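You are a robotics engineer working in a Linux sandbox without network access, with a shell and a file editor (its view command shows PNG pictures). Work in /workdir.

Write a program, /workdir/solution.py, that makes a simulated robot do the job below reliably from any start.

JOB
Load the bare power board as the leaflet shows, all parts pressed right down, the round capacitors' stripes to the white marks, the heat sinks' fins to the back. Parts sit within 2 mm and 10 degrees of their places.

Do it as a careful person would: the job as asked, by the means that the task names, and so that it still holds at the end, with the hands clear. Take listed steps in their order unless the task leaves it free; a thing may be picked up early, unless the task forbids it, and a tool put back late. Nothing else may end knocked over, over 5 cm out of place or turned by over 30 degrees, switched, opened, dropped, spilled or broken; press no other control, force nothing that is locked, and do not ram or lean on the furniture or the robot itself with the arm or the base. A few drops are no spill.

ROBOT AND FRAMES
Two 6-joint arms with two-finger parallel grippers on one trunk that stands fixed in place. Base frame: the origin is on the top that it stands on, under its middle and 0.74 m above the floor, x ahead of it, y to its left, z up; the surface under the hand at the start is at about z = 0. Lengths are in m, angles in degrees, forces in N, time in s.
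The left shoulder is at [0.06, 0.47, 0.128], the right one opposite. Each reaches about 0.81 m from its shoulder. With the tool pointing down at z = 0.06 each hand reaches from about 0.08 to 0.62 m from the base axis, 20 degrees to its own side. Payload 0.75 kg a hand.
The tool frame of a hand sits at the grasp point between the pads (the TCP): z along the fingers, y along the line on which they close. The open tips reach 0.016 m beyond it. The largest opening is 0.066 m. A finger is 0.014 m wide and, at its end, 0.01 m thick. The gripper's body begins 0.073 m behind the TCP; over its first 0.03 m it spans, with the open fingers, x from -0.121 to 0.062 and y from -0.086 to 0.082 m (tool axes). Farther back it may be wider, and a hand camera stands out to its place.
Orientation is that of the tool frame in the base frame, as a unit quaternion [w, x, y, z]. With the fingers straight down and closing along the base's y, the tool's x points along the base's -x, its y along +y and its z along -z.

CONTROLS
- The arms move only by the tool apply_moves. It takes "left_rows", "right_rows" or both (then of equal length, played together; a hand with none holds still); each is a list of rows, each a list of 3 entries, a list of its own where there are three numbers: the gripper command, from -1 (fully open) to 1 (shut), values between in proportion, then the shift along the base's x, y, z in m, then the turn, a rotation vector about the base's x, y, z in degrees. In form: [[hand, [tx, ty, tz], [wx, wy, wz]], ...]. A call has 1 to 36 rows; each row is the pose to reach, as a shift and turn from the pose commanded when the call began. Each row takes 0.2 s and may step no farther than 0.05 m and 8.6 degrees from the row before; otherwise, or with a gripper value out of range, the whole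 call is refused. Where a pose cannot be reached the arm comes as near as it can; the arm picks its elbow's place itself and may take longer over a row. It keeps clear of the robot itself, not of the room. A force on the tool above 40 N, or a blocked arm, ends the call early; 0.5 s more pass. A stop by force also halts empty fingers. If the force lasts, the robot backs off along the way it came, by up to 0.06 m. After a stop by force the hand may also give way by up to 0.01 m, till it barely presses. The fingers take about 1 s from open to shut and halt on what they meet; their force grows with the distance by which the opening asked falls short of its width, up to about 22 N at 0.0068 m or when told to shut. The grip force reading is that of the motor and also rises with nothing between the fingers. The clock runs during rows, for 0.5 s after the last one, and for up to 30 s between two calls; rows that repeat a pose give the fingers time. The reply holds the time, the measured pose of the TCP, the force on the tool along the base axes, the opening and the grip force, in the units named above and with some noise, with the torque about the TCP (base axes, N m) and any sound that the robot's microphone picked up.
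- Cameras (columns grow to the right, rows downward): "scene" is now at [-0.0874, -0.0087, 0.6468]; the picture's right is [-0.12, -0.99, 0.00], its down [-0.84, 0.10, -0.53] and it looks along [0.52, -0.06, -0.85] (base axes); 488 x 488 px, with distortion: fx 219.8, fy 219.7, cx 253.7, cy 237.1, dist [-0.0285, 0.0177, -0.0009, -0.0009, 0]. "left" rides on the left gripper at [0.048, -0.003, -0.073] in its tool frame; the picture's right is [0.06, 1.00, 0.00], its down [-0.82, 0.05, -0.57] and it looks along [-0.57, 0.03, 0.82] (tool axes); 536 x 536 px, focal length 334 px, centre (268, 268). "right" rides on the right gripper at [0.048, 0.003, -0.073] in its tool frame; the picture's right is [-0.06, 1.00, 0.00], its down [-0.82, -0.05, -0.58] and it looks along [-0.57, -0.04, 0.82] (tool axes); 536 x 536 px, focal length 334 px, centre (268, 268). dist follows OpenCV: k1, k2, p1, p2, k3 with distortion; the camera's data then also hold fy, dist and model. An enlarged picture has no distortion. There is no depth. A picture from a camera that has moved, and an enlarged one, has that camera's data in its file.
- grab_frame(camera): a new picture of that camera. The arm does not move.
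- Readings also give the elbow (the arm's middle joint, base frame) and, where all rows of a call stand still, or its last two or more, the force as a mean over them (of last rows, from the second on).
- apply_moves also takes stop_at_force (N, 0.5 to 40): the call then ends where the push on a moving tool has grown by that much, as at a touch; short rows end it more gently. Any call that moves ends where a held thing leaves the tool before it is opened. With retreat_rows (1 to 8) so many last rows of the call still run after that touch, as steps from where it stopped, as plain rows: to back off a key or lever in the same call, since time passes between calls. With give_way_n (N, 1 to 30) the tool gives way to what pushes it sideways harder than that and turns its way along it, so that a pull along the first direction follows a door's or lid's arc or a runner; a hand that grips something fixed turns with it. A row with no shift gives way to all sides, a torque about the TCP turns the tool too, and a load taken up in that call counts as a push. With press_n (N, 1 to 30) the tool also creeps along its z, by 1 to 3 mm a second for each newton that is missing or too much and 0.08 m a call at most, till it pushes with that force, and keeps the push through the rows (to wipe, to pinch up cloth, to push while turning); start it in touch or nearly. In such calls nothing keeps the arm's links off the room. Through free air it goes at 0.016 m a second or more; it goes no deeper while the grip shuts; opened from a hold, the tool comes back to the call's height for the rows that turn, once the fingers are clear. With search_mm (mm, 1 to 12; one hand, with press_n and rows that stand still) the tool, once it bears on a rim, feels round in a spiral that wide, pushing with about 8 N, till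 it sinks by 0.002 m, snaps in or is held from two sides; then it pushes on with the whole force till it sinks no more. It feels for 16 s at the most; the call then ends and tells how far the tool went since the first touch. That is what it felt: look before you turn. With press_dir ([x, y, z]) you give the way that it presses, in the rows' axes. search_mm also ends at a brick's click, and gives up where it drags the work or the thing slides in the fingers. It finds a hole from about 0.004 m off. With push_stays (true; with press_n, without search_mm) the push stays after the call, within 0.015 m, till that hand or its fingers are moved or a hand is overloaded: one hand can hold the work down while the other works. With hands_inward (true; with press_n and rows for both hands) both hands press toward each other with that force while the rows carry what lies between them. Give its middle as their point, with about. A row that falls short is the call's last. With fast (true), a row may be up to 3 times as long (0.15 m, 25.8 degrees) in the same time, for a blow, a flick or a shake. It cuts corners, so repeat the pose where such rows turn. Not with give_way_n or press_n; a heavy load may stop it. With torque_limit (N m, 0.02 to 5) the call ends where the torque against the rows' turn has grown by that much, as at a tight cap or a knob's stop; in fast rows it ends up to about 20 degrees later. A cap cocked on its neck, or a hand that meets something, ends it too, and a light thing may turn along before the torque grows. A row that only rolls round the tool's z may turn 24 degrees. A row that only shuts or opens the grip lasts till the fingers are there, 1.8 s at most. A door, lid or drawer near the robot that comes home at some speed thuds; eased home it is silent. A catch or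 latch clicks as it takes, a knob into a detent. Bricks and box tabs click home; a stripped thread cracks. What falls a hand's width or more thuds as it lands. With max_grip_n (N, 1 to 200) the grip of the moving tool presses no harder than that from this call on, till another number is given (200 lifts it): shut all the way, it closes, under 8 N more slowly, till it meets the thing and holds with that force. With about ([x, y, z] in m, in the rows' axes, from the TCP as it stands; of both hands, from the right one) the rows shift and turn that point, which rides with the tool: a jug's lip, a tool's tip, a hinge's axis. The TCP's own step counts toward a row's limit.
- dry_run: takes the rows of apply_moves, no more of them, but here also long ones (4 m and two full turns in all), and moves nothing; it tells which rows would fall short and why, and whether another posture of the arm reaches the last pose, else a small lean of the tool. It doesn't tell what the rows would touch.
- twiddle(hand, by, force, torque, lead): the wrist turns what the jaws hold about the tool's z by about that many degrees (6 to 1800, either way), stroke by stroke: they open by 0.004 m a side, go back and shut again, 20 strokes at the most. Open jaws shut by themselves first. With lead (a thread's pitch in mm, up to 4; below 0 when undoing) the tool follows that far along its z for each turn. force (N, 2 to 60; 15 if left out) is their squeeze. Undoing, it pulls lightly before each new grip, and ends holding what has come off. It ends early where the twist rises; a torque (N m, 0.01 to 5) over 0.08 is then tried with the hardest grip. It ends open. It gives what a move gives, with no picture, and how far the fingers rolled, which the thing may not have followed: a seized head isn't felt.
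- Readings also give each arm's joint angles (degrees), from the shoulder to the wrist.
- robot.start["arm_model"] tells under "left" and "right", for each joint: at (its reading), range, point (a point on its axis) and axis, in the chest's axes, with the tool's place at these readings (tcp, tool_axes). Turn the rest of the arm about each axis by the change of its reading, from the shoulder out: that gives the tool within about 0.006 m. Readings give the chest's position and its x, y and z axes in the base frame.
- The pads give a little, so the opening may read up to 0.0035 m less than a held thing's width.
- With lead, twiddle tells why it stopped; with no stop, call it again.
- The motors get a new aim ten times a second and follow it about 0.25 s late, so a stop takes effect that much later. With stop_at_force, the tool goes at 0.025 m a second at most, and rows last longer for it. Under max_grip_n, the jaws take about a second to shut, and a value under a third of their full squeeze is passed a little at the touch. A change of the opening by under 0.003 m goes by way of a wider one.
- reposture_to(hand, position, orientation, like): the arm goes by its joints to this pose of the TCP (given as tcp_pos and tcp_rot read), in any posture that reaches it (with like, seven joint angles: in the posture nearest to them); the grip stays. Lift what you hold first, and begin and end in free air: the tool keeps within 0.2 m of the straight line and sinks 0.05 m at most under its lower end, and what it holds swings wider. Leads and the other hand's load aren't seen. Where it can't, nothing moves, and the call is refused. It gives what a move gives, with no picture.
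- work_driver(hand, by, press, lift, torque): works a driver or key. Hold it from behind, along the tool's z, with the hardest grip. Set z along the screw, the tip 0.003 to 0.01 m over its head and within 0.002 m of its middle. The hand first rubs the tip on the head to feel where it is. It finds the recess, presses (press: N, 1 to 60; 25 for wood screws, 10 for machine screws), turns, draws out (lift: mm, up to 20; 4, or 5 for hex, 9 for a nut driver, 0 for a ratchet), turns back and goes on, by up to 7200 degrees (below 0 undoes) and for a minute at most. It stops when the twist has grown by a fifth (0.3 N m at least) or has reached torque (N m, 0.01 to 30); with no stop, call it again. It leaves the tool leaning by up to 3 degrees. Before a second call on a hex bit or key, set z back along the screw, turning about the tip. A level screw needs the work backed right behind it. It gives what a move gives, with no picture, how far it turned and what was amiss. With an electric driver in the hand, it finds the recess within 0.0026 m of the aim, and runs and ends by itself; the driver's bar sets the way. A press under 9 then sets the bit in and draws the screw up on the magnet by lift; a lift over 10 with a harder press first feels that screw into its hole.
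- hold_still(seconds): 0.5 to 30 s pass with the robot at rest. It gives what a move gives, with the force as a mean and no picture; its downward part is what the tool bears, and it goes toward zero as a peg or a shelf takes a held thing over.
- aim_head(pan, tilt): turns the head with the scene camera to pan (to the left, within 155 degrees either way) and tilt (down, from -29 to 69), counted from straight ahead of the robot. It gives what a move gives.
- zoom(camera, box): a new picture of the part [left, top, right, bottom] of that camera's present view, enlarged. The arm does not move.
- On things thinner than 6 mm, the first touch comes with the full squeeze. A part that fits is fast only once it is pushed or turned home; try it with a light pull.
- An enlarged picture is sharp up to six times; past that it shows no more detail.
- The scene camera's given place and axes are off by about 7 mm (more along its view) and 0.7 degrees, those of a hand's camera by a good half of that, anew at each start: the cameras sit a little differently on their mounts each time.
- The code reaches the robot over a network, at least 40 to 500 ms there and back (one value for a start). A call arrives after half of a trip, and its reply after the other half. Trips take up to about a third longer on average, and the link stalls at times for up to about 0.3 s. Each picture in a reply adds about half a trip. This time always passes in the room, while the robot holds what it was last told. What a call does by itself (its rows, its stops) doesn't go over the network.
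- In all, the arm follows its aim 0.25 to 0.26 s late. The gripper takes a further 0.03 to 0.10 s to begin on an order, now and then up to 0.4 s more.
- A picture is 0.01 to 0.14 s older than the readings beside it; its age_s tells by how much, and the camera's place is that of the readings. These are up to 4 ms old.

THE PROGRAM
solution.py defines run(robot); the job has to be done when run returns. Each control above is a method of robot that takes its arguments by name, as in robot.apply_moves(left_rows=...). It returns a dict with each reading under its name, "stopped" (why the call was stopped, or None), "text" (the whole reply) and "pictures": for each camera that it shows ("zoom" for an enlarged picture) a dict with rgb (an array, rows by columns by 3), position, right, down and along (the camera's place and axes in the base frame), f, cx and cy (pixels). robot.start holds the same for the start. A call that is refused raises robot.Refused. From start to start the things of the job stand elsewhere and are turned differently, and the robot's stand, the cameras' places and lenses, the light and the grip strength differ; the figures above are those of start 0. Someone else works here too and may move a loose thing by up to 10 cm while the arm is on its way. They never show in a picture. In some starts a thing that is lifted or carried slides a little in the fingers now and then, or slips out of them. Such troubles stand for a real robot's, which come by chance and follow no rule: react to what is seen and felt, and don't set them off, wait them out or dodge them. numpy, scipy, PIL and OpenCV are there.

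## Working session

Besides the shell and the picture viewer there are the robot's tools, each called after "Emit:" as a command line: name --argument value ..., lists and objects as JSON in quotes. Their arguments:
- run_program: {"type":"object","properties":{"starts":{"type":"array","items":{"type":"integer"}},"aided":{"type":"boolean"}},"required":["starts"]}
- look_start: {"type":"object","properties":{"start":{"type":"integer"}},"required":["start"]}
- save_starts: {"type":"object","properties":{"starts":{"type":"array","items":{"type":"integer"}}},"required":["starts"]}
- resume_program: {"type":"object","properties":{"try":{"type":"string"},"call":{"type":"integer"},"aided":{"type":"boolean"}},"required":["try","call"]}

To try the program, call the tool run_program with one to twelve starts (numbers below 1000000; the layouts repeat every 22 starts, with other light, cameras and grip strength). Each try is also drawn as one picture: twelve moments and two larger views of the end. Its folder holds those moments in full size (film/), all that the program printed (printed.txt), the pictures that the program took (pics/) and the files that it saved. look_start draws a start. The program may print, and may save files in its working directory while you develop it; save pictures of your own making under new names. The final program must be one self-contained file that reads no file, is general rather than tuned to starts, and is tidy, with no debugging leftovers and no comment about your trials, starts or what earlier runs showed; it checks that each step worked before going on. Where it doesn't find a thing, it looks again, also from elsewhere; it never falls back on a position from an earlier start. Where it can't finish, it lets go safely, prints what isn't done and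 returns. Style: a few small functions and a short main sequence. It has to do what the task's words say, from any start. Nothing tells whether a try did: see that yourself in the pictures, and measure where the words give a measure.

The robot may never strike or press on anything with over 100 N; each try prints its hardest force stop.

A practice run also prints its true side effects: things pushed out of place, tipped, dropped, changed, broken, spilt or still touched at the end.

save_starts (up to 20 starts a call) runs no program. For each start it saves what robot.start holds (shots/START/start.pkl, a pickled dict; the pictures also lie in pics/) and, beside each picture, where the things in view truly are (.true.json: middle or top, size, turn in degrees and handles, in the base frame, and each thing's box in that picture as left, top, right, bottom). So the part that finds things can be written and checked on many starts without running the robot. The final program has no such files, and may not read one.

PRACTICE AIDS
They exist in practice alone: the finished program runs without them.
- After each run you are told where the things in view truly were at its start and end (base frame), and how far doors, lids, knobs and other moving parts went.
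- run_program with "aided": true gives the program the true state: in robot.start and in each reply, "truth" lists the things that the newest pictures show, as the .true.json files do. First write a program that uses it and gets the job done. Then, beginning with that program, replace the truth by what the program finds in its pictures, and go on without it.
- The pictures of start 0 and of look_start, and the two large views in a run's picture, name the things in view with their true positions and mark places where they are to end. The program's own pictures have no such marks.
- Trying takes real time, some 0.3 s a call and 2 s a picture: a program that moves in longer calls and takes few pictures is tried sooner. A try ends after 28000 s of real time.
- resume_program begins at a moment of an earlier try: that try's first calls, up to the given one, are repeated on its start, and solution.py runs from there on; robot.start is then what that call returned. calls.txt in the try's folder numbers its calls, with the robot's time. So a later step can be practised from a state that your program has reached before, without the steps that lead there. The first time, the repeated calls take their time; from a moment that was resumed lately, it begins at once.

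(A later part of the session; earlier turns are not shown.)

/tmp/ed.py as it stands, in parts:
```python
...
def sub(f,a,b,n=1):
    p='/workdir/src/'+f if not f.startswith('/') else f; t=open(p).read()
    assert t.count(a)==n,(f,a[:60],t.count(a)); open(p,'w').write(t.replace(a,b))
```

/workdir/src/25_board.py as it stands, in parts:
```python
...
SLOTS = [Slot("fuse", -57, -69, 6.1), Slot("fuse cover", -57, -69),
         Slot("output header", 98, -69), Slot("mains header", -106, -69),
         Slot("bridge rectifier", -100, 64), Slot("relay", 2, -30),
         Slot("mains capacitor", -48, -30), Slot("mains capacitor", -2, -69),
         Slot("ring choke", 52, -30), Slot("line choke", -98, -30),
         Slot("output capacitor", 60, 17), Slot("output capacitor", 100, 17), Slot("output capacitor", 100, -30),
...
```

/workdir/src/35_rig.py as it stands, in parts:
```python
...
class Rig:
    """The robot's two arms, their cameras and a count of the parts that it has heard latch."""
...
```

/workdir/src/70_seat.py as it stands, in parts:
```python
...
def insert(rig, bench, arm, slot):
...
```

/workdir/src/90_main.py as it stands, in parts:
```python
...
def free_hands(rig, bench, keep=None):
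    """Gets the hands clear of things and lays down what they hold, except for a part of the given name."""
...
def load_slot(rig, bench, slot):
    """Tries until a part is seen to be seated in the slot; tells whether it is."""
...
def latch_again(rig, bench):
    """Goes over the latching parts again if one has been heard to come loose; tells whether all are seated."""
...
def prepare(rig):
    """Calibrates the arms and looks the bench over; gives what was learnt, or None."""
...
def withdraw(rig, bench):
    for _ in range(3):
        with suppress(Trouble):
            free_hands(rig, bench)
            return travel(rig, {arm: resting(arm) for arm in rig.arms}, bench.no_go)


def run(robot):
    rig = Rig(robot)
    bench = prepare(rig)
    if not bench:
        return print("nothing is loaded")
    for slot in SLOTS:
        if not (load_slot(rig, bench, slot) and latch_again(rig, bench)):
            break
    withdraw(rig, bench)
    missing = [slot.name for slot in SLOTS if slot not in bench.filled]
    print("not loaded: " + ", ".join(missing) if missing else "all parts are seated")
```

```bash
cd /workdir; cat /tmp/ed.py; python3 - <<'E'
import sys; sys.path.insert(0,'/tmp')
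from ed import sub
sub('src/90_main.py','''    for slot in SLOTS:
        if not (load_slot(rig, bench, slot) and latch_again(rig, bench)):
            break
    withdraw(rig, bench)
    missing = [slot.name for slot in SLOTS if slot not in bench.filled]
    print("not loaded: " + ", ".join(missing) if missing else "all parts are seated")''','''    to_do = list(SLOTS)
    while to_do and load_slot(rig, bench, to_do[0]) and latch_again(rig, bench):
        to_do.pop(0)
    withdraw(rig, bench)
    print("not done: " + ", ".join(slot.name for slot in to_do) if to_do else "all parts are seated")''')
E
cat > dev/exp11.py <<'E'
TRIES=6
def run(robot):
    rig=Rig(robot); bench=prepare(rig)
    for slot in SLOTS:
        t=robot.t; ok=load_slot(rig,bench,slot) and latch_again(rig,bench); print('RESULT',slot.name,ok,'%.0f %.0f'%(robot.t,robot.t-t))
        if not ok:
            with suppress(Trouble): free_hands(rig,bench)
    withdraw(rig,bench)
E
cat dev/sim.py; cat src/20_vision.py
```

```text
import sys
def sub(f,a,b,n=1):
    p='/workdir/src/'+f if not f.startswith('/') else f; t=open(p).read()
    assert t.count(a)==n,(f,a[:60],t.count(a)); open(p,'w').write(t.replace(a,b))
"""Offline stand-in: kinematics with friction, parts that follow the fingers, vision replaced by the truth. Tests the logic only."""
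from lib import *
import lib
G=globals()
class Fake:
    class Refused(Exception): pass
    def __init__(s,n,world):
        s.start=pickle.load(open(f'/workdir/shots/{n}/start.pkl','rb')); s.arms={h:Arm(h,s.start) for h in SHOULDERS}; s.t=0; s.w={h:66 for h in SHOULDERS}; s.world=world; s.held={}; s.rng=np.random.default_rng(n)
    def reply(s,stopped=None):
        r={'stopped':stopped,'text':'','time':s.t}
        for h,a in s.arms.items():
            q=a.q/DEG*((-1,1,1,-1,1,-1) if h=='left' else 1)
            r.update({h+'_joint angles':np.insert(q,2,0),h+'_tcp_pos':a.nominal(a.q)[:3,3]/1e3,h+'_gripper_width':s.w[h]/1e3,h+'_contact_force':[0,0,0]})
        return r
    def reposture_to(s,hand,position,orientation,like):
        s.arms[hand].aim=pose(Rotation.from_quat(np.roll(orientation,-1)).as_matrix(),np.array(position)*1e3); s.t+=.8; return s.reply()
    def apply_moves(s,**k):
        stopped=None
        for h,a in s.arms.items():
            rows=k.get(h+'_rows')
            if rows is None: continue
            assert len(rows)<=36; prev=a.aim; n=len(rows)
            for g,t,w in rows:
                T=pose(Rotation.from_rotvec(w,degrees=True).as_matrix()@a.aim[:3,:3],a.aim[:3,3]+np.array(t)*1e3)
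                assert norm(T[:3,3]-prev[:3,3])<50 and norm(rotvec(T@inv(prev)))<8.6*DEG; prev=T
                q=a.nominal_angles(shift(s.rng.normal(0,.4,3))@T); gv=give(q); d=q-gv-a.q; f=FRICTION+LOAD_FRICTION*abs(gv); a.q=a.q+d-np.clip(d,-f,f)
            a.aim=T; want=(1-g)*33
            if h in s.held:
                p,rel=s.held[h]; p.pose=a.tool()@rel
                if True:
                    slot=min((x for x in SLOTS if x.name==p.name),key=lambda x:norm(BENCH.seat(x)[:3,3]-p.pose[:3,3])); dz=BENCH.seat(slot)[2,3]-p.pose[2,3]
                    if norm((BENCH.seat(slot)-p.pose)[:2,3])<6 and (dz>0 or 'press_n' in k): a.q=a.solve(shift(dz*Z)@a.tool()); p.pose=a.tool()@rel
                if want>0: del s.held[h]
                elif n>8 and len(s.held)==1 and s.rng.random()<DROP:
                    del s.held[h]; stopped='dropped'; p.pose=pose(spin(2,s.rng.uniform(0,7))@spin(0,np.pi/2),(s.rng.uniform(250,420),BENCH.board[1,3]+s.rng.choice([-1,1])*s.rng.uniform(200,380),0)); p.pose[2,3]=15-apply(p.pose,p.shape.corners)[:,2].min()
            if h not in s.held:
                if want==0 and s.w[h]>0:
                    for p in s.world:
                        if p.solid.distance(apply(a.tool(),[(x,0,z) for x in (-5,0,5) for z in (8,14)])).min()<0:
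                            s.held[h]=(p,inv(a.tool())@p.pose); want=np.ptp(apply(s.held[h][1],p.shape.corners)[:,1])-.8; break
                s.w[h]=want
                if want==0:
                    tip=apply(a.tool(),finger_corners([(0,-7,7,-10,10)],1,0))
                    for p in s.world:
                        dz=apply(p.pose,p.shape.corners)[:,2].max()-tip[:,2].min()
                        if norm(p.middle[:2]-tip.mean(0)[:2])<14 and dz>0: a.q=a.solve(shift(dz*Z)@a.tool()); tip[:,2]+=dz
        s.t+=0.2*n+0.7; return s.reply(stopped)
def true_fit(shape,place,within):
    ps=[p for p in WORLD if p.shape is shape and norm(p.middle-place)<within]
    return Fit(60,.8,ps[0].pose.copy()) if ps else Fit(-5,.2,shift(place))
MOVED=[np.eye(4)]
class V(View):
    def moved(s,T): MOVED[0]=T; v=View.moved(s,T); v.T=T; return v
def look(rig,arm,at=None,span=70):
    rig.robot._r.t+=.4; return V(np.zeros((536,536,3),np.uint8),334,(267.5,267.5),arm.tool()@arm.mount)
def in_frame(shape,place,view,within):
    T=getattr(view,'T',np.eye(4)); f=true_fit(shape,apply(inv(T),place),within); return f._replace(pose=T@f.pose)
def like(sh,T,f):
    if sh is not SHAPES['fuse']: return f
    return f._replace(pose=min((f.pose@turn(a*DEG*X) for a in range(360)),key=lambda U:-np.sum(U[:3,:3]*T[:3,:3])))
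def parts(self,near):
    for p in WORLD:
        if p.name in self.names and not any(norm(p.middle-o.middle)<10 for o in self.bench.loose+self.bench.seated):
            self.bench.loose.append(Part(p.name,p.pose.copy(),50)); yield self.bench.loose[-1]
Rig.look=look; Search.parts=parts
D=vars(lib)
D.update(locate=lambda sh,views,place,slack,starts=():in_frame(sh,place,views[0],slack+5),follow_up=lambda sh,T,view,*a:like(sh,T,in_frame(sh,apply(T,sh.middle),view,8)),
  best_way_round=lambda sh,fit,views:fit,by_stripe=lambda sh,fit,views:fit,stripe_angle=lambda *a:0,check_board=lambda *a:None,measure_furniture=lambda *a:None,
  best_fit=lambda sh,starts,views,**k:in_frame(sh,apply(starts[0],sh.middle),views[0],8),calibrate=lambda rig:BENCH.board)
_note=D['note']
D['note']=lambda kind,*a: None if kind in('checkpoint','reply') or (len(a)==3 and isinstance(a[1],Fit)) or kind not in SHOW else _note(kind,*a)
if __name__=='__main__':
    n=int(sys.argv[1]); DROP=float(sys.argv[2]); SHOW=sys.argv[3:]; rng=np.random.default_rng(n); os.chdir('/tmp')
    b=[t for t in truth(n) if 'board' in t['name']][0]; BENCH=Bench(board_pose(*b['c'][:2],rng.choice([-1,1])*np.pi/2+rng.uniform(-.17,.17))); WORLD=[]
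    for slot in SLOTS:
        while True:
            sh=SHAPES[slot.name]; R=spin(2,rng.uniform(0,7))@[spin(0,90*DEG),spin(0,-90*DEG),spin(0,np.pi),spin(1,90*DEG)][rng.integers(2 if round_axis(sh) is not None else 4)]@(spin(2,rng.uniform(0,7)) if slot.name in CANS else np.eye(3))
            p=Part(slot.name,pose(R,(*(b['c'][:2]+rng.uniform((-215,-510),(200,510))),100)))
            c=apply(p.pose,sh.corners); lift=c[:,2].min()
            for h in (0,7,15):
                p.pose[2,3]=100-lift+h; pts=apply(p.pose,np.r_[sh.corners,sh.faces[:,:3]])
                if clearance(pts,BENCH.furniture).min()>-.01: break
            else: continue
            if clearance(pts,[o.solid for o in WORLD]+KEEP_OUT+[BENCH.leaflet]).min()>2 and p.middle[0]>90: WORLD.append(p); break
    r=ROBOT[0]=Proxy(Fake(n,WORLD)); t=time.process_time(); D['run'](r); print('sim time %.0f calls %d cpu %.0f'%(r.t,r.n,time.process_time()-t))
# ---------------------------------------------------------------- fitting shapes to pictures

HUES = {"yellow": (50, 10, 0.45), "orange": (20, 9, 0.55), "copper": (22, 12, 0.4), "red": (2, 9, 0.47),
        "brown": (12, 14, 0.27), "blue": (224, 16, 0.3), "teal": (177, 14, 0.42), "green": (135, 20, 0.36),
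        "foam": (352, 24, 0.15), "board": (32, 9, 0.5)}
UNEVEN = ("ceramic", "copper", "hollow", "metal", "pin")


def soft(x):
    return 0.5 + 0.5 * np.tanh(x)


def sample(image, pixels):
    """Values of an image at an array of (column, row) positions."""
    flat = pixels.astype(np.float32).reshape(len(pixels), -1, 2)
    return cv2.remap(image, flat, None, cv2.INTER_LINEAR).reshape(pixels.shape[:-1] + image.shape[2:])


def likeness(hsv, colour):
    """How well pixels agree with a named colour, from 0 to 1."""
    hue, saturation, value = np.moveaxis(hsv, -1, 0)
    if colour in HUES:
        middle, spread, least = HUES[colour]
        off = (hue - middle + 180) % 360 - 180
        return np.exp(-0.5 * (off / spread) ** 4) * soft((saturation - least) / 0.08)
    grey = soft((0.33 - saturation * np.minimum(1, value / 0.2)) / 0.06)
    if colour == "black":
        return grey * soft((0.42 - value) / 0.1)
    if colour in ("white", "stripe"):
        return grey * soft((value - 0.27) / 0.07)
    return grey if colour in ("ceramic", "metal") else np.ones_like(hue)


def colour_gain(hsv, colour):
    """Evidence per mm2: a bright colour speaks for a shape, a grey can only speak against it."""
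    return 0.1 * (likeness(hsv, colour) - (0.45 if colour in HUES else 1))


class View:
    """A picture with its camera's pose and the convex things known to block its sight."""

    def __init__(self, rgb, focal, centre, camera, screens=()):
        self.rgb, self.focal, self.centre = rgb, focal, np.array(centre)
        self.camera, self.screens = camera, list(screens)

    @property
    def eye(self):
        return self.camera[:3, 3]

    def moved(self, T):
        return View(self.rgb, self.focal, self.centre, T @ self.camera, [s.at(T) for s in self.screens])

    def tinted(self, gains):
        return View((self.rgb * gains).clip(0, 255).astype(np.uint8), self.focal, self.centre, self.camera, self.screens)

    def project(self, points):
        local = (points - self.eye) @ self.camera[:3, :3]
        return self.centre + self.focal * local[..., :2] / np.maximum(local[..., 2:], 1e-3)

    def rays(self, pixels):
        flat = (np.asarray(pixels, float) - self.centre) / self.focal
        return unit(np.insert(flat, 2, 1, axis=-1) @ self.camera[:3, :3].T)

    def on_level(self, pixels, height):
        rays = self.rays(pixels)
        return self.eye + rays * (height - self.eye[2]) / np.minimum(rays[..., 2:], -1e-3)

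    def shows(self, points, margin=3):
        pixels = self.project(points)
        inside = ((pixels > margin) & (pixels < len(self.rgb) - 1 - margin)).all(-1)
        return inside & ~blocked(points, self.eye, self.screens) if self.screens else inside

    def flattened(self, image, frame, step, half):
        """An image of this view laid on the frame's x-y plane: a square of 2 half + 1 pixels about its origin."""
        lens = np.array([[self.focal, 0, self.centre[0]], [0, self.focal, self.centre[1]], [0, 0, 1]])
        grid = np.array([[step, 0, -step * half], [0, step, -step * half], [0, 0, 0], [0, 0, 1]])
        return cv2.warpPerspective(image, lens @ (inv(self.camera) @ frame @ grid)[:3], (2 * half + 1,) * 2,
                                   flags=cv2.INTER_LINEAR | cv2.WARP_INVERSE_MAP, borderMode=cv2.BORDER_REPLICATE)

    @property
    @lru_cache(maxsize=4)
    def hsv(self):
        return cv2.cvtColor(cv2.GaussianBlur(self.rgb.astype(np.float32) / 255, (0, 0), 1), cv2.COLOR_RGB2HSV)

    @property
    @lru_cache(maxsize=4)
    def slopes(self):
        """Column and row derivatives of log colour, scaled so that a step reads as its height."""
        log = cv2.GaussianBlur(np.log(self.rgb.astype(np.float32) + 25), (0, 0), 1.1)
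        return [cv2.Sobel(log, -1, *order, scale=0.25) for order in ((1, 0), (0, 1))]

    @property
    @lru_cache(maxsize=4)
    def paleness(self):
        return cv2.GaussianBlur(np.log(self.rgb[..., 2].astype(np.float32) + 25), (0, 0), 0.7)

    def contrast(self, pixels, normals):
        """Strength of the edges that run across the normals."""
        dx, dy = (sample(s, pixels) for s in self.slopes)
        nx, ny = normals[..., :1].astype(np.float32), normals[..., 1:].astype(np.float32)
        across, along = dx * nx + dy * ny, dx * ny - dy * nx
        return np.sqrt(np.maximum(np.einsum("...c,...c", across, across) - 3 * np.einsum("...c,...c", along, along), 0))


def support(contrast):
    return contrast ** 2 / (contrast ** 2 + 0.06 ** 2)


def probe(view, points, tangents, reach, steps=10):
    """Pixels on short lines across the given edges, the lines' directions in the picture and in space."""
    pixels = view.project(points)
    along = unit(view.project(points + 0.1 * tangents) - pixels)
    normals = along[:, ::-1] * (-1, 1)
    scale = view.focal / ((points - view.eye) @ view.camera[:3, 2])
    offsets = np.linspace(-reach, reach, 2 * steps + 1)
    lines = pixels[:, None] + normals[:, None] * (scale[:, None] * offsets)[..., None]
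    flat = (pixels - view.centre) / view.focal
    ways = np.c_[normals, -(normals * flat).sum(1)] @ view.camera[:3, :3].T
    return lines, normals, ways


def best_peak(profiles, reach, quality):
    """Offset and merit of the best peak of each profile, the nearer ones being preferred."""
    offsets = np.linspace(-reach, reach, profiles.shape[1])
    left, middle, right = profiles[:, :-2], profiles[:, 1:-1], profiles[:, 2:]
    merit = quality(middle) * ((middle >= left) & (middle > right)) * np.exp(-2 * (offsets[1:-1] / reach) ** 2)
    row, k = np.arange(len(profiles)), merit.argmax(1)
    bend = np.minimum((left - 2 * middle + right)[row, k], -1e-6)
    fine = np.clip(0.5 * (left - right)[row, k] / bend, -0.5, 0.5)
    return offsets[k + 1] + fine * (offsets[1] - offsets[0]), merit[row, k]


def solve_step(jacobian, offsets, weights, scale, stiffness, pull):
    """A robust Gauss-Newton step; the prior has the given stiffness and wants the step `pull`."""
    x = np.zeros(jacobian.shape[1])
    for _ in range(3):
        w = weights / (1 + ((offsets - jacobian @ x) / scale) ** 2)
        x = np.linalg.solve(jacobian.T @ (jacobian * w[:, None]) + stiffness,
                            jacobian.T @ (w * offsets) + stiffness @ pull)
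    return x


def shown_edges(shape, T, view):
    points, tangents, weights = shape.edges_from(apply(inv(T), view.eye))
    keep = view.shows(apply(T, points))
    return points[keep], tangents[keep], weights[keep]


def trust(degrees, mm, axes=np.eye(3)):
    """The stiffness of a prior pose that may be off by so much about and along each of the axes."""
    axes = np.kron(np.eye(2), axes)
    return axes * 0.4 / np.r_[np.ones(3) * degrees * DEG, np.ones(3) * mm] ** 2 @ axes.T


def refine(shape, T, views, reaches=(2.5, 2, 1.5, 1, 0.7, 0.5), stiffness=trust(20, 4.5)):
    """Moves a pose until the shape's edges lie on those in the views."""
    start = T
    for count, reach in enumerate(reaches):
        if count % 2 == 0:
            edges = [shown_edges(shape, T, view) for view in views]
        middle, rows = apply(T, shape.middle), []
        for view, (points, tangents, weights) in zip(views, edges):
            if len(points):
                points = apply(T, points)
                lines, normals, ways = probe(view, points, tangents @ T[:3, :3].T, reach)
                offsets, merit = best_peak(shape.signal(view, lines, normals), reach,
                                           lambda c: support(c) * (0.6 + 0.4 * np.tanh(c / 0.4)))
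                rows.append(np.c_[cross(points - middle, ways), ways, offsets, merit * weights])
        if not rows:
            break
        rows = np.concatenate(rows)
        pull = np.r_[rotvec(start @ inv(T)), apply(start, shape.middle) - middle]
        x = solve_step(rows[:, :6], rows[:, 6], rows[:, 7], reach / 2.5, stiffness, pull)
        T = shift(x[3:]) @ turn(x[:3], middle) @ T
    return T


def edge_merit(shape, T, view, reach=0.55):
    """The shape's edge points that should show in a view, their weights and how clearly they do."""
    points, tangents, weights = shown_edges(shape, T, view)
    if not len(points):
        return points, weights, weights
    lines, normals, _ = probe(view, apply(T, points), tangents @ T[:3, :3].T, reach, 5)
    return points, weights, best_peak(shape.signal(view, lines, normals), reach, support)[1]


def face_evidence(shape, T, view, edges):
    """Faces should have their colours, and the plain ones no edges but the shape's own."""
    points, areas, colours = shape.faces_from(apply(inv(T), view.eye))
    points = apply(T, points)
    areas, pixels = areas * view.shows(points), view.project(points)
    column, row = pixels.round().astype(int).clip(0, len(view.rgb) - 1).T
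    apart = cdist(pixels, view.project(apply(T, edges))).min(1) * norm(T[:3, 3] - view.eye) / view.focal
    busy = (apart > 1.2) * support(norm(np.c_[view.slopes[0][row, column], view.slopes[1][row, column]], axis=1) / 1.5)
    gains = {colour: colour_gain(view.hsv[row, column], colour) for colour in shape.colours}
    if "stripe" in gains and areas.any():
        pale = np.log(view.rgb[row, column].min(1) + 25.0)
        gains["stripe"] *= soft((np.percentile(pale[areas > 0], 25) + 0.6 - pale) / 0.12)
    return sum((areas * (colours == k)) @ (gains[c] - 0.5 * busy * (c not in UNEVEN)) for k, c in enumerate(shape.colours))


def judge(shape, T, views):
    """The evidence that the shape has this pose, and the share of its edges that are seen."""
    score, found, total = 0.0, 0.0, 1e-6
    for view in views:
        points, weights, merit = edge_merit(shape, T, view)
        if len(points):
            score += weights @ (merit - 0.35) + face_evidence(shape, T, view, points)
            found, total = found + weights @ merit, total + weights.sum()
    return score, found / total


@lru_cache(maxsize=None)
def templates(shape):
    """Sparse outlines and colours of a shape from all sides, for the coarse search."""
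    def spread(weights, count):
        return np.searchsorted(np.cumsum(weights), (np.arange(count) + 0.5) / count * weights.sum())

    result = []
    for sight in directions(200):
        R, eye = facing(sight).T, shape.middle - 200 * sight
        points, tangents, weights = shape.edges_from(eye)
        spots, areas, colours = shape.faces_from(eye)
        i, j = spread(weights, 56), spread(areas, 20)
        local = (np.r_[points[i], spots[j]] - shape.middle) @ R.T
        flat = (local[:, 0] + 1j * local[:, 1]) / (1 + local[:, 2] / 200)
        heading = tangents[i] @ R.T
        result.append((R, flat, np.arctan2(heading[:, 0], -heading[:, 1]), colours[j], weights.sum(), areas.sum()))
    return [np.array(column) for column in zip(*result)]


def evidence_maps(shape, view, frame, size):
    """Edge evidence in 12 directions, then colour evidence, on a 1 mm grid in the frame's x-y plane."""
    flat = View(view.flattened(view.rgb, frame, 0.2, 5 * size + 2), 1, (0, 0), frame)
    dx, dy = flat.slopes
    xx, yy, xy = (dx * dx).sum(-1), (dy * dy).sum(-1), (dx * dy).sum(-1)
    strength = support(np.sqrt(np.hypot(xx - yy, 2 * xy)) / 1.5)
    heading = np.arctan2(2 * xy, xx - yy)
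    maps = []
    for angle in np.arange(12) * np.pi / 6:
        match = cv2.blur(strength * np.exp(4 * (np.cos(heading - angle) - 1)), (2, 2))
        near = cv2.dilate(match, np.ones((5, 5)))[2::5, 2::5]
        maps.append(0.5 * near + 0.5 * cv2.dilate(near, cv2.getStructuringElement(cv2.MORPH_CROSS, (3, 3))))
    maps += [colour_gain(flat.hsv[2::5, 2::5], colour) * 5 + 0.5 for colour in shape.colours]
    return (np.array(maps).clip(0, 1) * 255).astype(np.uint8)


def guesses(shape, view, place, slack, count):
    """The likeliest rough poses of a shape whose middle appears within slack of a place."""
    frame = pose(facing(unit(place - view.eye)), place)
    size = int(shape.radius * 1.1 + slack + 2)
    maps = evidence_maps(shape, view, frame, size)
    windows = np.lib.stride_tricks.sliding_window_view(maps, (2 * slack + 1,) * 2, axis=(1, 2))
    rotations, flat, heading, colours, length, area = templates(shape)
    found = []
    for angle in np.arange(30) * np.pi / 15:
        at = flat * np.exp(1j * angle) + (size - slack) * (1 + 1j)
        layer = np.c_[np.round((heading + angle) / np.pi * 12).astype(int) % 12, colours + 12]
        values = windows[layer, at.imag.round().astype(int), at.real.round().astype(int)].reshape(*at.shape, -1)
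        edge = values[:, :56].sum(1, dtype=np.uint16) / np.float32(56 * 255)
        tint = values[:, 56:].sum(1, dtype=np.uint16) / np.float32(20 * 255)
        score = (edge - 0.42) * length[:, None] + (tint - 0.5) / 5 * area[:, None]
        for k in np.argsort(-score.max(1))[:12]:
            row, column = divmod(score[k].argmax(), 2 * slack + 1)
            T = frame @ pose(spin(2, angle) @ rotations[k], (column - slack, row - slack, 0)) @ shift(-shape.middle)
            found.append((score[k].max(), T))
    return distinct(shape, found, count, 20 * DEG, 4)


def distinct(shape, scored, count, angle, distance):
    """The best poses of (score, pose) pairs, without near copies."""
    chosen = []
    for _, T in sorted(scored, key=lambda pair: -pair[0]):
        if not any(np.sum(T[:3, :3] * (U @ twin)[:3, :3]) > 1 + 2 * np.cos(angle)
                   and norm(apply(T, shape.middle) - apply(U, shape.middle)) < distance
                   for U in chosen for twin in twins(shape)):
            chosen.append(T)
            if len(chosen) == count:
                break
    return chosen


@lru_cache(maxsize=None)
def twins(shape):
    """The turns that leave a shape looking the same."""
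    if shape is SHAPES["fuse"]:
        return [turn(a * X) @ turn(b * Z) for a in np.arange(12) * np.pi / 6 for b in (0, np.pi)]
    return [np.eye(4)] + [turn(np.pi * Z)] * all(shape is not SHAPES[name] for name in ("heat sink", *CANS))


@lru_cache(maxsize=None)
def lookalikes(shape):
    """The turns that leave a shape's body in about the same space."""
    if round_axis(shape) == 2:
        turns = [spin(0, a) @ spin(2, b) for a in (0, np.pi) for b in np.arange(12) * np.pi / 6]
    else:
        turns = [R for R in Rotation.create_group("O").as_matrix() if abs(abs(R) @ shape.half - shape.half).max() < 3.6]
    return distinct(shape, [(0, pose(R, shape.middle - R @ shape.middle)) for R in turns], 24, 0.1, 1)


Fit = namedtuple("Fit", "score share pose")


def score_of(fit):
    return fit.score


def convincing(fit):
    return fit.score > 8 and fit.share + min(fit.score, 80) / 1000 > 0.555


def unless_beaten(fit, other):
    return other if other.score > fit.score + 10 else fit


def best_fit(shape, starts, views, **options):
    poses = [refine(shape, T, views, **options) for T in starts]
    return max((Fit(*judge(shape, T, views), T) for T in poses), key=score_of)


def best_way_round(shape, fit, views):
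    """Tries a fitted shape the other ways round in which it fills about the same space."""
    starts = [fit.pose @ other for other in lookalikes(shape)]
    return max(fit, best_fit(shape, starts, views, reaches=(1.5, 1.5, 1.2, 1, 1, 0.7, 0.7, 0.5)), key=score_of)


def laid_flat(shape, T):
    """The nearest pose in which one of the shape's axes is upright."""
    k = abs(T[2, :3]).argmax()
    axis = T[:3, k] * np.sign(T[2, k])
    return turn(unit(cross(axis, Z)) * np.arccos(min(axis[2], 1)), apply(T, shape.middle)) @ T


def spot_fit(shape, views, place, slack, count, starts=()):
    """The best of so many tries at fitting a shape near a place."""
    rough = guesses(shape, views[-1], place, slack, count)
    flat = distinct(shape, [(-k, laid_flat(shape, T)) for k, T in enumerate(rough)], count // 2, 8 * DEG, 2)
    return best_fit(shape, [*starts, *rough, *flat], views)


def locate(shape, views, place, slack, starts=()):
    """The pose of a shape that lies near a place, whichever way up it is."""
    return by_stripe(shape, best_way_round(shape, spot_fit(shape, views, place, slack, 12, starts), views), views)


def promising(shape, poses, moves, view, count):
    """Of all the poses shifted by all the moves, those whose edges lie best on the picture's."""
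    scored = []
    for T in poses:
        points, tangents, weights = shown_edges(shape, T, view)
        if len(points):
            lines, normals, ways = probe(view, apply(T, points), tangents @ T[:3, :3].T, 9, 60)
            profiles = cv2.dilate(support(view.contrast(lines, normals[:, None])), np.ones((1, 5)))
            crossings = (ways @ moves.T / 0.15 + 60).round().astype(int).clip(0, 120)
            scores = weights @ (np.take_along_axis(profiles, crossings, 1) - 0.45)
            scored += [(scores[k], shift(moves[k]) @ T) for k in np.argsort(-scores)[:15]]
    return distinct(shape, scored, count, 5 * DEG, 1.5)


def follow_up(shape, T, view, turns, plane, stiffness):
    """The fit of a shape that is still at a pose, or was turned and then shifted a little in a plane."""
    moves = np.array(list(product(np.arange(-6, 6.1, 0.6), repeat=2))) @ plane
    stayed = best_fit(shape, [T], [view], stiffness=stiffness)
    starts = promising(shape, [turned @ T for turned in turns], moves, view, 5)
    moved = best_fit(shape, [T, *starts], [view], reaches=(1.5, 1.2, 1, 0.8, 0.6, 0.5), stiffness=stiffness)
    nearer = apply(moved.pose - T, shape.middle) @ unit(view.eye - T[:3, 3])
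    return moved if moved.score > stayed.score + 3 + 2 * abs(nearer) else stayed


def stripe_angle(shape, T, view):
    """How far round a can's top its stripe is from where this pose has it; zero if that does not show."""
    angles = np.arange(-180, 180, 5) * DEG
    ring = apply(T, spin(2, angles)[:, :, 0] * 0.78 * shape.half[0] + 2 * shape.half[2] * Z)
    if round_axis(shape) != 2 or unit(view.eye - ring[0]) @ T[:3, 2] < 0.5 or not view.shows(ring).all():
        return 0.0
    pale = np.log(sample(view.rgb, view.project(ring)).min(1) + 25.0)
    weights = (pale - np.median(pale)).clip(0) ** 2
    direction = weights @ np.exp(1j * angles)
    return np.angle(direction) if abs(direction) > max(0.3, 0.7 * weights.sum()) else 0.0


def by_stripe(shape, fit, views):
    """A can's fit turned to where a view shows its stripe."""
    for view in views:
        angle = stripe_angle(shape, fit.pose, view)
        if abs(angle) > 12 * DEG:
            note("stripe", angle / DEG)
            return best_fit(shape, [fit.pose @ turn(angle * Z)], views, reaches=(1, 0.7, 0.5), stiffness=trust(6, 1))
    return fitTraceback (most recent call last):
  File "<stdin>", line 3, in <module>
  File "/tmp/ed.py", line 3, in sub
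    p='/workdir/src/'+f if not f.startswith('/') else f; t=open(p).read()
                                                           ~~~~^^^
FileNotFoundError: [Errno 2] No such file or directory: '/workdir/src/src/90_main.py'
```

```bash
cd /workdir; python3 - <<'E'
import sys; sys.path.insert(0,'/tmp')
from ed import sub
sub('90_main.py','''    for slot in SLOTS:
        if not (load_slot(rig, bench, slot) and latch_again(rig, bench)):
            break
    withdraw(rig, bench)
    missing = [slot.name for slot in SLOTS if slot not in bench.filled]
    print("not loaded: " + ", ".join(missing) if missing else "all parts are seated")''','''    to_do = list(SLOTS)
    while to_do and load_slot(rig, bench, to_do[0]) and latch_again(rig, bench):
        to_do.pop(0)
    withdraw(rig, bench)
    print("not done: " + ", ".join(slot.name for slot in to_do) if to_do else "all parts are seated")''')
E
cat dev/lib.py; cd dev; (time timeout 550 python3 sim.py 3 0.02) 2>&1 | tail -30
```

```text
import glob,os
os.environ.setdefault('OPENBLAS_NUM_THREADS','1')
for _f in sorted(glob.glob('/workdir/src/*.py')):
    exec(compile(open(_f).read(),_f,'exec'),globals())
import pickle,time,sys,json
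np.set_printoptions(precision=2,suppress=True,linewidth=170)
from mont import mont
def draw(view,items,text=''):
    im=view.rgb[...,::-1].copy()
    for shape,T in items:
        p,t,w=shown_edges(shape,T,view)
        for q,ww in zip(view.project(apply(T,p)),w):
            cv2.circle(im,(int(q[0]*16),int(q[1]*16)),16,(0,255,0) if ww>0.45 else (255,0,255),-1,cv2.LINE_AA,4)
    cv2.putText(im,text,(5,22),0,0.7,(0,0,255),2)
    return im
def rawview(p):
    return View(p['rgb'],p['f'],(p['cx']-.5,p['cy']-.5),pose(cv2.Rodrigues(cv2.Rodrigues(np.stack([p['right'],p['down'],p['along']],1))[0])[0],p['position']*1e3))
def unpack(t): return View(t[0],t[1],t[2],t[3],[Solid(*s) for s in t[4]])
def truth(s):
    T=[]
    for f in glob.glob(f'/workdir/shots/{s%22}/pics/*.true.json'):
        d=json.load(open(f)); d=d if isinstance(d,list) else d.get('things',d)
        for t in d:
            if not any(u['name']==t['name'] and u['centre']==t['centre'] for u in T): T.append(t)
    return [dict(t,name=t['name'].replace('ceramic ',''),c=np.array(t['centre'])*1e3) for t in T]
def load_dbg(f):
    name,T0,T1,t=pickle.load(open(f,'rb'))
    v=unpack((cv2.imdecode(t[0],1),)+tuple(t[1:])); return name,T0,T1,v
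def frames_of(run,rig,lo=2,hi=26):
    fs=[f for f in sorted(glob.glob(f'/workdir/runs/{run}/pics/*.json')) if 'zoom' not in f and 'scene' not in f][lo:hi]
    V=[]
    for f in fs:
        j=json.load(open(f)); arm=rig.arms['right' in f]
        given=camera_pose({k:np.array(v) for k,v in j.items()})
        q=arm.nominal_angles(given@inv(arm.given_mount))
        V.append(View(cv2.imread(f[:-4]+'png')[...,::-1].copy(),j['f'],(267.5,267.5),arm.tool(q)@arm.mount,[s.at(arm.tool(q)) for s in fingers(66)]))
    return V
def state_of(run,ck=None):
    ck=ck or min(int(os.path.basename(f)[:-4]) for f in glob.glob(f'/workdir/runs/{run}/ck/*.pkl'))
    d,st=pickle.load(open(f'/workdir/runs/{run}/ck/{ck}.pkl','rb'))
    class R: start={}; Refused=None
    return restore_rig(R,st),bench_from(d)
_r=globals().pop('run',None); exec(open('/workdir/dev/harness.py').read()); run=_r
def wire(im,view,solid,col=(0,255,0)):
    from scipy.spatial import ConvexHull
    h=ConvexHull(solid.corners)
    for f,nb in enumerate(h.neighbors):
        for c,o in enumerate(nb):
            if o>f and h.equations[f,:3]@h.equations[o,:3]<.999:
                a,b=view.project(solid.corners[np.delete(h.simplices[f],c)]); cv2.line(im,tuple((a*16).astype(int)),tuple((b*16).astype(int)),col,1,cv2.LINE_AA,4)
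the fuse does not go in; trying again
the fuse does not go in; trying again
the fuse does not go in; trying again
the fuse does not go in; trying again
the fuse does not go in; trying again
the fuse does not go in; trying again
the fuse does not go in; trying again
the fuse does not go in; trying again
the fuse does not go in; trying again
the fuse does not go in; trying again
not done: fuse, fuse cover, output header, mains header, bridge rectifier, relay, mains capacitor, mains capacitor, ring choke, line choke, output capacitor, output capacitor, output capacitor, standby transformer, main transformer, heat sink, heat sink, reservoir capacitor, reservoir capacitor
sim time 923 calls 702 cpu 45

real	0m47.058s
user	0m46.589s
sys	0m0.316s
```

```bash
cd /workdir; cat src/30_arm.py src/40_calibrate.py; cat dev/t18.py; grep -h -i -o "heard.*" runs/025*/log.txt | sort | uniq -c | sort -rn | head -20
```

```text
# ---------------------------------------------------------------- one arm

SHOULDERS = {"left": (60, 470, 128.35), "right": (60, -470, 128.35)}
UPPER_ARM, FOREARM, HAND = np.array([59.55, 0, 300]), 300.0, 200.0
LOWEST = np.array([-165, -95, 10, -165, 14, -165]) * DEG
HIGHEST = np.array([165, 66, 170, 165, 121, 165]) * DEG
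GIVE = np.array([0.14, 0.13, 0.13, 1.0, 0.9, 1.0]) * DEG / 1000
SAG = np.array([1, 1, 1, 0.7, 0.3, 1])
FRICTION = np.array([0.17, 0.23, 0.2, 0.12, 0.2, 0.1]) * DEG
LOAD_FRICTION = np.array([0, 0.5, 0.5, 0.1, 0.1, 0.1])
TIP, PAD, WIDEST = 16 * Z, 10 * Z, 66.0
CAMERA_PLACES = {"left": (48, -3.2, -73), "right": (48, 3.2, -73)}

# A finger's cross-sections: distance from its tip, extent along x, extent outward from its pad.
FINGER_END = ((0, -7, 7, 0, 10), (36, -7, 7, 0, 10))
FINGER_ROOT = ((29, -9, 9, 0, 17), (36, -18, 15, 0, 24), (60, -22, 20, 0, 30), (89, -28, 28, 0, 38))
BEYOND_FINGER = ((-6, -7, 7, 0, 10), (0, -7, 7, 0, 10))
FINGER_AS_SEEN = ((0, -1.4, 9.4, 0, 1.7), (70, -26.3, 29.5, 7, 35.3), (89, -26.3, 29.5, 8.9, 35.3))


def chain(q):
    """The poses of upper arm, forearm and tool, from the shoulder."""
    waist = spin(2, q[..., 0])
    upper = waist @ spin(1, q[..., 1])
    fore = waist @ spin(1, q[..., 1] + q[..., 2] - np.pi / 2)
    tool = fore @ spin(0, q[..., 3]) @ spin(1, q[..., 4]) @ spin(0, q[..., 5]) @ spin(1, np.pi / 2)
    elbow = upper @ UPPER_ARM
    return pose(upper), pose(fore, elbow), pose(tool, elbow + FOREARM * fore[..., 0] + HAND * tool[..., 2])


def angles_for(T):
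    """Joint angles for tool poses given from the shoulder."""
    wrist, upper = T[..., :3, 3] - HAND * T[..., :3, 2], norm(UPPER_ARM)
    reach, crook = norm(wrist, axis=-1), np.arctan2(UPPER_ARM[0], UPPER_ARM[2])
    waist = np.arctan2(wrist[..., 1], wrist[..., 0])
    raised = np.arccos(np.clip((upper ** 2 + reach ** 2 - FOREARM ** 2) / (2 * upper * reach), -1, 1))
    shoulder = np.arccos(wrist[..., 2] / reach) - raised - crook
    elbow = np.arccos(np.clip((reach ** 2 - upper ** 2 - FOREARM ** 2) / (2 * upper * FOREARM), -1, 1)) + crook
    fore = spin(2, waist) @ spin(1, shoulder + elbow - np.pi / 2)
    N = np.swapaxes(fore, -1, -2) @ T[..., :3, :3] @ spin(1, -np.pi / 2)
    return np.stack([waist, shoulder, elbow, np.arctan2(N[..., 1, 0], -N[..., 2, 0]),
                     np.arccos(np.clip(N[..., 0, 0], -1, 1)), np.arctan2(N[..., 0, 1], N[..., 0, 2])], -1)


def leeway(q):
    """How far joint angles are from their limits; the elbow keeps clear of the stretched arm."""
    return np.minimum(q - LOWEST - [0, 0, 22 * DEG, 0, 0, 0], HIGHEST - q).min(-1)


def give(q, push=np.zeros(3)):
    """How far the joints' aims must lead them to bear the arm's weight and a push of the tool (N)."""
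    def energy(angles):
        _, fore, tool = chain(angles)
        weights = 8.3 * fore[..., 2, 3] + 4.2 * apply(fore, FOREARM * X)[..., 2] + 9.3 * apply(tool, (-15, 0, -118))[..., 2]
        return SAG * weights + apply(tool, TIP) @ push

    return GIVE * (energy(q[..., None, :] + 1e-5 * np.eye(6)) - energy(q[..., None, :])) / 1e-5


def finger_corners(sections, side, width):
    return np.array([(x, side * (width / 2 + y), TIP[2] - depth) for depth, back, front, inner, outer in sections
                     for x in (back, front) for y in (inner, outer)], float)


@lru_cache(maxsize=None)
def fingers(width, *pieces):
    """Both fingers at this opening, as the solids that touch things or else as the given pieces."""
    return [Solid(finger_corners(sections, side, width)) for side in (-1, 1)
            for sections in pieces or (FINGER_END, FINGER_ROOT)]


PALM = [box((-22, 22), (-86, 86), (-103, -73)), box((-40, 40), (-40, 40), (-225, -100)),
        box((20, 72), (-18, 18), (-110, -64)), box((-122, -20), (-32, 32), (-158, -86))]
PALM_POINTS = np.concatenate([
    list(product(*[np.linspace(a, b, int((b - a) / 55) + 2) for a, b in zip(s.corners.min(0), s.corners.max(0))]))
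    for s in PALM])
LIMBS = [box((-40, 75), (-45, 45), (0, 330)), box((-35, 300), (-35, 35), (-35, 35))]
LIMB_POINTS = [np.array(list(product((-40, 75), (-45, 45), np.linspace(130, 330, 5)))),
               np.array(list(product(np.linspace(-35, 300, 8), (-35, 35), (-35, 35))))]


@lru_cache(maxsize=None)
def hand_points(width):
    """Points on the outside of a hand with this opening, closest together at the finger tips."""
    end = [(x, width / 2 + y, TIP[2] - depth) for depth in (0, 4, 8, 13, 18, 24) for x in (-7, 0, 7) for y in (0, 5, 10)
           if depth == 0 or y == 10 or (x and not y)]
    finger = np.r_[end, finger_corners(FINGER_ROOT, 1, width)]
    return np.concatenate([finger * (1, -1, 1), finger, PALM_POINTS])


def camera_pose(picture):
    axes = Rotation.from_matrix(np.stack([picture[k] for k in ("right", "down", "along")], 1))
    return pose(axes.as_matrix(), 1000 * picture["position"])


class Arm:
    """What is known of an arm: its readings, its commanded pose, its errors and what it holds."""

    def __init__(self, name, start):
        self.name, self.shoulder = name, shift(SHOULDERS[name])
        self.read(start)
        picture = start["pictures"][name]
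        self.focal, self.pixels = picture["f"], len(picture["rgb"])
        self.given_mount = inv(self.nominal(self.q)) @ camera_pose(picture)
        self.tool_offset = shift(self.given_mount[:3, 3] - CAMERA_PLACES[name])
        self.set_errors(np.zeros(18))
        self.guess_aim()
        self.opening, self.load, self.gains = WIDEST, None, np.ones(3)

    def read(self, reply):
        self.readings = reply[f"{self.name}_joint angles"]
        angles = np.delete(self.readings, 2) * DEG
        T = self.nominal(angles * (-1, 1, 1, -1, 1, -1) if self.name == "left" else angles)
        T[:3, 3] = 1000 * np.array(reply[f"{self.name}_tcp_pos"])
        self.q = self.nominal_angles(T)
        self.width = 1000 * reply[f"{self.name}_gripper_width"]
        self.force = np.array(reply[f"{self.name}_contact_force"])

    def set_errors(self, errors):
        """Six joint offsets, then small moves of the camera's mount and of the arm's foot."""
        self.errors, self.offsets = errors, errors[:6]
        self.mount = inv(self.tool_offset) @ self.given_mount @ nudge(errors[6:12])
        self.foot = self.shoulder @ nudge(errors[12:])

    def nominal(self, q):
        return self.shoulder @ chain(q)[2]

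    def nominal_angles(self, T):
        return angles_for(inv(self.shoulder) @ T)

    def links(self, q=None):
        """Where upper arm, forearm and tool truly are at these joint readings."""
        upper, fore, tool = (self.foot @ T for T in chain((self.q if q is None else q) + self.offsets))
        return upper, fore, tool @ self.tool_offset

    def tool(self, q=None):
        return self.links(q)[2]

    def solve(self, T):
        return angles_for(inv(self.foot) @ T @ inv(self.tool_offset)) - self.offsets

    def miss(self, T):
        """How far the finger tips are from where this pose has them."""
        return apply(self.tool(), TIP) - apply(T, TIP)

    @property
    def carried(self):
        """The load as it lies in the room."""
        return Part(self.load.name, self.tool() @ self.load.pose)

    @property
    def gap(self):
        return round(self.width if self.load else self.opening)

    def points(self, q):
        """Points on the outside of the arm and its load."""
        upper, fore, tool = self.links(q)
        load = [apply(tool @ self.load.pose, self.load.shape.hull.corners)] if self.load else []
        return np.concatenate([apply(upper, LIMB_POINTS[0]), apply(fore, LIMB_POINTS[1]),
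                               apply(tool, hand_points(self.gap)), *load], -2)

    def solids(self, q=None, seen=False):
        """The arm with its load, or else the bare arm as it is seen."""
        upper, fore, tool = self.links(q)
        hand = fingers(self.gap, FINGER_AS_SEEN) if seen else fingers(self.gap)
        load = [self.load.solid] if self.load and not seen else []
        return [LIMBS[0].at(upper), LIMBS[1].at(fore), *[solid.at(tool) for solid in hand + PALM + load]]

    def room(self, q, solids, enough):
        """How far the arm and its load keep from the solids, and the hand from its own upper arm."""
        upper, _, tool = self.links(q)
        own = clearance(apply(inv(upper) @ tool, PALM_POINTS), LIMBS[:1], enough) + 12
        return np.minimum(clearance(self.points(q), solids, enough).min(-1), own.min(-1))

    def aims_along(self, path):
        """Joint aims that lead the joints along a path, against weight and friction."""
        senses, sense, lead = [], np.zeros(6), give(path)
        for step in np.diff(path, axis=0, prepend=[self.q]):
            sense = np.where(abs(step) > 0.03 * DEG, np.sign(step), sense)
            senses.append(sense)
        return path + lead + senses * (FRICTION + LOAD_FRICTION * abs(lead))

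    def guess_aim(self):
        """For when the robot has set the commanded pose itself."""
        self.aim, self.aim_known = self.nominal(self.q + give(self.q, -self.force)), False
# ---------------------------------------------------------------- calibrating on the board's print

ERROR_SPREAD = np.r_[np.array([0.7, 0.7, 0.7, 3, 3, 3, 0.4, 0.4, 0.4]) * DEG, 4, 4, 4,
                     np.array([0.3, 0.3, 0.05]) * DEG, 5, 5, 4]
Sighting = namedtuple("Sighting", "arm q points rays")


def board_pose(x, y, heading):
    return pose(spin(2, heading), (x, y, BOARD_TOP))


def heading_of(T):
    return np.arctan2(T[1, 0], T[0, 0])


def sighting(arm, view, fit):
    points, _, merit = edge_merit(PRINT, fit.pose, view, 0.8)
    points = points[merit > 0.5]
    points = points[::len(points) // 16 + 1]
    return Sighting(arm, arm.q, points, unit(apply(inv(view.camera) @ fit.pose, points)))


def fit_errors(arms, sightings, board):
    """Sets the arms' errors to agree with the sightings; gives the board's pose and each one's misfit."""
    def misfits(x):
        for arm, errors in zip(arms, x[3:].reshape(2, -1)):
            arm.set_errors(errors * ERROR_SPREAD)
        T = board_pose(x[0], x[1], x[2] / 100)
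        return [(unit(apply(inv(s.arm.tool(s.q) @ s.arm.mount) @ T, s.points)) - s.rays) / 0.003 for s in sightings]

    start = np.r_[board[:2, 3], 100 * heading_of(board), *[arm.errors / ERROR_SPREAD for arm in arms]]
    x = least_squares(lambda x: np.r_[np.concatenate(misfits(x)).ravel(), x[3:]], start, method="lm").x
    return board_pose(x[0], x[1], x[2] / 100), [norm(m, axis=1).mean() for m in misfits(x)]


def varied(candidates, taken, count, start):
    """Joint angles that differ most from each other, in a short order."""
    weights, chosen = np.array([2, 2, 2, 1.3, 1.6, 0.6]), []
    for _ in range(count):
        chosen.append(candidates[cdist(candidates * weights, (taken + chosen) * weights).min(1).argmax()])
    tours = np.array([[start, *order] for order in permutations(chosen)])
    return list(tours[norm(np.diff(tours, axis=1), axis=2).sum(1).argmin(), 1:])


def find_board(rig, solids):
    """The board's rough pose, from overhead views of one hand or else the other."""
    for arm, y in zip(rig.arms * 2, (60, -60, 220, -220)):
        park(rig, rig.other(arm), solids)
        visit(rig, arm, np.array([340, y, 0]), (340, 300), downward_sights(20), solids)
        fit = search_print(rig.look(arm), np.array([340, y]), 220, np.arange(90) * 4 * DEG)
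        if fit.score > 150 and fit.share > 0.5:
            return board_pose(*fit.pose[:2, 3], heading_of(fit.pose))
    raise Trouble("the board was not found")


def calibrate(rig):
    """Learns both arms' errors from varied views of the board; gives the board's pose."""
    solids = FIXTURES + KEEP_OUT + [LOW_THINGS.at(shift(25 * Z)), *[LEAFLET.at(shift((290, y, 40))) for y in (-230, 230)]]
    board, sightings = find_board(rig, solids), []
    for arm in rig.arms:
        other = rig.other(arm)
        park(rig, other, solids)
        around = solids + other.solids()
        spots = [apply(board, (x, 0, 0)) for x in (-50, 50)]
        options = np.concatenate([viewpoints(arm, spot, (170, 240), downward_sights(42), around, 25)[0] for spot in spots])
        options = options[(abs(options[:, 3]) < 75 * DEG) & (abs(options[:, 5]) < 110 * DEG)]
        for q in varied(options, [options.mean(0)], 7, arm.q):
            travel(rig, {arm: q}, solids)
            view = rig.look(arm)
            fit = search_print(view, board[:2, 3], 44, heading_of(board) + np.arange(-9, 10, 3) * DEG)
            if fit.score > 150 and fit.share > 0.55:
                sightings.append(sighting(arm, view, fit))
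                board, misfits = fit_errors(rig.arms, sightings, board)
    note("calibrated", np.array(misfits), board, *[a.errors / ERROR_SPREAD for a in rig.arms])
    if min(sum(s.arm is arm for s in sightings) for arm in rig.arms) < 5 or max(misfits) > 2.5:
        raise Trouble("the views of the board disagree")
    return board
from lib import *
from show import files
def parts(shape,T,view):
    p,w,m=edge_merit(shape,T,view)
    points, areas, colours = shape.faces_from(apply(inv(T), view.eye))
    points = apply(T, points)
    areas, pixels = areas * view.shows(points), view.project(points)
    column, row = pixels.round().astype(int).clip(0, len(view.rgb) - 1).T
    apart = cdist(pixels, view.project(apply(T, p))).min(1) * norm(T[:3, 3] - view.eye) / view.focal
    busy = (apart > 1.2) * support(norm(np.c_[view.slopes[0][row, column], view.slopes[1][row, column]], axis=1) / 1.5)
    out='edges %.0f (of %.0f)'%(w@(m-.35),w.sum())
    for k,c in enumerate(shape.colours):
        s=colours==k
        if areas[s].sum()>1: out+=' | %s A%.0f col %.0f busy %.0f hsv %s'%(c,areas[s].sum(),areas[s]@colour_gain(view.hsv[row,column],c)[s],-.5*areas[s]@busy[s]*(c not in UNEVEN),np.median(view.hsv[row,column][s],0))
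    return out
if __name__=='__main__':
  for f in files(sys.argv[1:]):
    n,T0,T1,v=load_dbg(f[:-3]+'pkl'); print(f.split('/')[-1],n,'%.0f %.2f'%judge(SHAPES[n],T1,[v]),parts(SHAPES[n],T1,v))
     36 heard: snap']
      7 heard: pop']
      3 heard: snap', 'stopped in row 2 (right hand): it sank and bears again, or is held from two sides; the commanded pose is now the measured one']
      2 heard: snap', 'stopped in row 2 (left hand): it sank and bears again, or is held from two sides; the commanded pose is now the measured one']
      1 heard: thud']
```

```bash
cd /workdir/dev; timeout 100 python3 sim.py 3 0.0 above down pushed felt seen 2>&1 | head -30
```

```text
12 23 above (-0.1 -0.4 8.4)(0.0 0.0 0.0) off 0.4 8.4 F (0.0 0.0 0.0) w 5.5
13 24 down (-0.2 -0.3 3.1)(0.0 0.0 0.0) off 0.4 3.1 F (0.0 0.0 0.0) w 5.5
14 25 pushed (-0.7 0.1 1.4)(0.1 0.2 0.0) off 0.7 1.4 F (0.0 0.0 0.0) w 5.5
15 26 pushed (-1.7 0.9 -0.0)(0.5 0.6 0.0) off 2.0 0.1 F (0.0 0.0 0.0) w 5.5
16 28 pushed (-2.8 1.8 -0.0)(0.9 1.1 0.0) off 3.3 0.2 F (0.0 0.0 0.0) w 5.5
17 29 pushed (0.0 3.8 -0.0)(1.3 0.7 0.0) off 3.8 0.2 F (0.0 0.0 0.0) w 5.5
18 30 pushed (-5.9 4.2 -6.5)(1.8 2.3 0.0) off 7.2 -6.1 F (0.0 0.0 0.0) w 5.5
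19 31 pushed (1.2 7.4 -12.7)(2.1 1.0 0.0) off 7.5 -12.5 F (0.0 0.0 0.0) w 5.5
20 32 pushed (-10.5 6.3 -19.3)(2.7 3.5 -0.1) off 12.3 -18.6 F (0.0 0.0 0.0) w 5.5
22 34 felt (-12.1 7.6 -21.1)(3.0 3.8 -0.1) off 14.3 -20.3 F (0.0 0.0 0.0) w 5.5
23 35 pushed (-13.7 8.9 -27.2)(3.3 4.3 -0.1) off 16.4 -26.3 F (0.0 0.0 0.0) w 5.5
24 36 pushed (-10.6 11.3 -33.2)(3.6 3.8 -0.1) off 15.5 -32.4 F (0.0 0.0 0.0) w 5.5
25 37 pushed (-16.6 11.4 -39.2)(4.0 5.2 -0.1) off 20.2 -38.1 F (0.0 0.0 0.0) w 5.5
26 38 pushed (-9.0 14.4 -43.5)(4.1 3.6 -0.1) off 17.0 -42.8 F (0.0 0.0 0.0) w 5.5
27 39 pushed (-20.3 14.8 -50.6)(4.7 6.1 -0.0) off 25.2 -49.3 F (0.0 0.0 0.0) w 5.5
27 39 seen (-20.3 14.8 -50.6)(4.7 6.1 -0.0) off 25.2 -49.3 F (0.0 0.0 0.0) w 5.5
31 46 above (0.1 -0.2 7.0)(0.0 0.0 0.0) off 0.2 7.0 F (0.0 0.0 0.0) w 5.5
32 47 down (0.1 -0.3 3.3)(0.0 0.0 0.0) off 0.3 3.3 F (0.0 0.0 0.0) w 5.5
33 48 pushed (-0.6 0.3 1.0)(0.2 0.2 0.0) off 0.6 1.1 F (0.0 0.0 0.0) w 5.5
34 49 pushed (-1.3 0.9 -0.0)(0.5 0.6 0.0) off 1.6 0.1 F (0.0 0.0 0.0) w 5.5
35 50 pushed (-3.7 2.8 0.0)(1.1 1.3 0.0) off 4.6 0.3 F (0.0 0.0 0.0) w 5.5
36 51 pushed (-10.6 3.3 -7.2)(1.7 3.0 -0.1) off 11.1 -6.6 F (0.0 0.0 0.0) w 5.5
37 52 pushed (-7.3 5.8 -11.8)(2.0 2.5 -0.0) off 9.4 -11.3 F (0.0 0.0 0.0) w 5.5
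38 53 pushed (-18.0 4.9 -18.1)(2.6 4.9 -0.1) off 18.7 -17.1 F (0.0 0.0 0.0) w 5.5
39 54 pushed (-9.4 8.4 -22.7)(2.8 3.4 0.1) off 12.7 -22.0 F (0.0 0.0 0.0) w 5.5
41 56 felt (-9.5 8.4 -23.1)(2.8 3.4 0.1) off 12.7 -22.4 F (0.0 0.0 0.0) w 5.5
42 57 pushed (-10.5 9.2 -28.0)(3.1 3.8 0.1) off 14.0 -27.2 F (0.0 0.0 0.0) w 5.5
43 58 pushed (-7.6 10.9 -33.4)(3.4 3.2 0.0) off 13.3 -32.7 F (0.0 0.0 0.0) w 5.5
44 59 pushed (-14.3 10.7 -39.8)(3.8 4.7 -0.1) off 17.9 -38.8 F (0.0 0.0 0.0) w 5.5
45 61 pushed (-6.9 14.0 -44.6)(4.0 3.2 -0.1) off 15.7 -44.0 F (0.0 0.0 0.0) w 5.5
```

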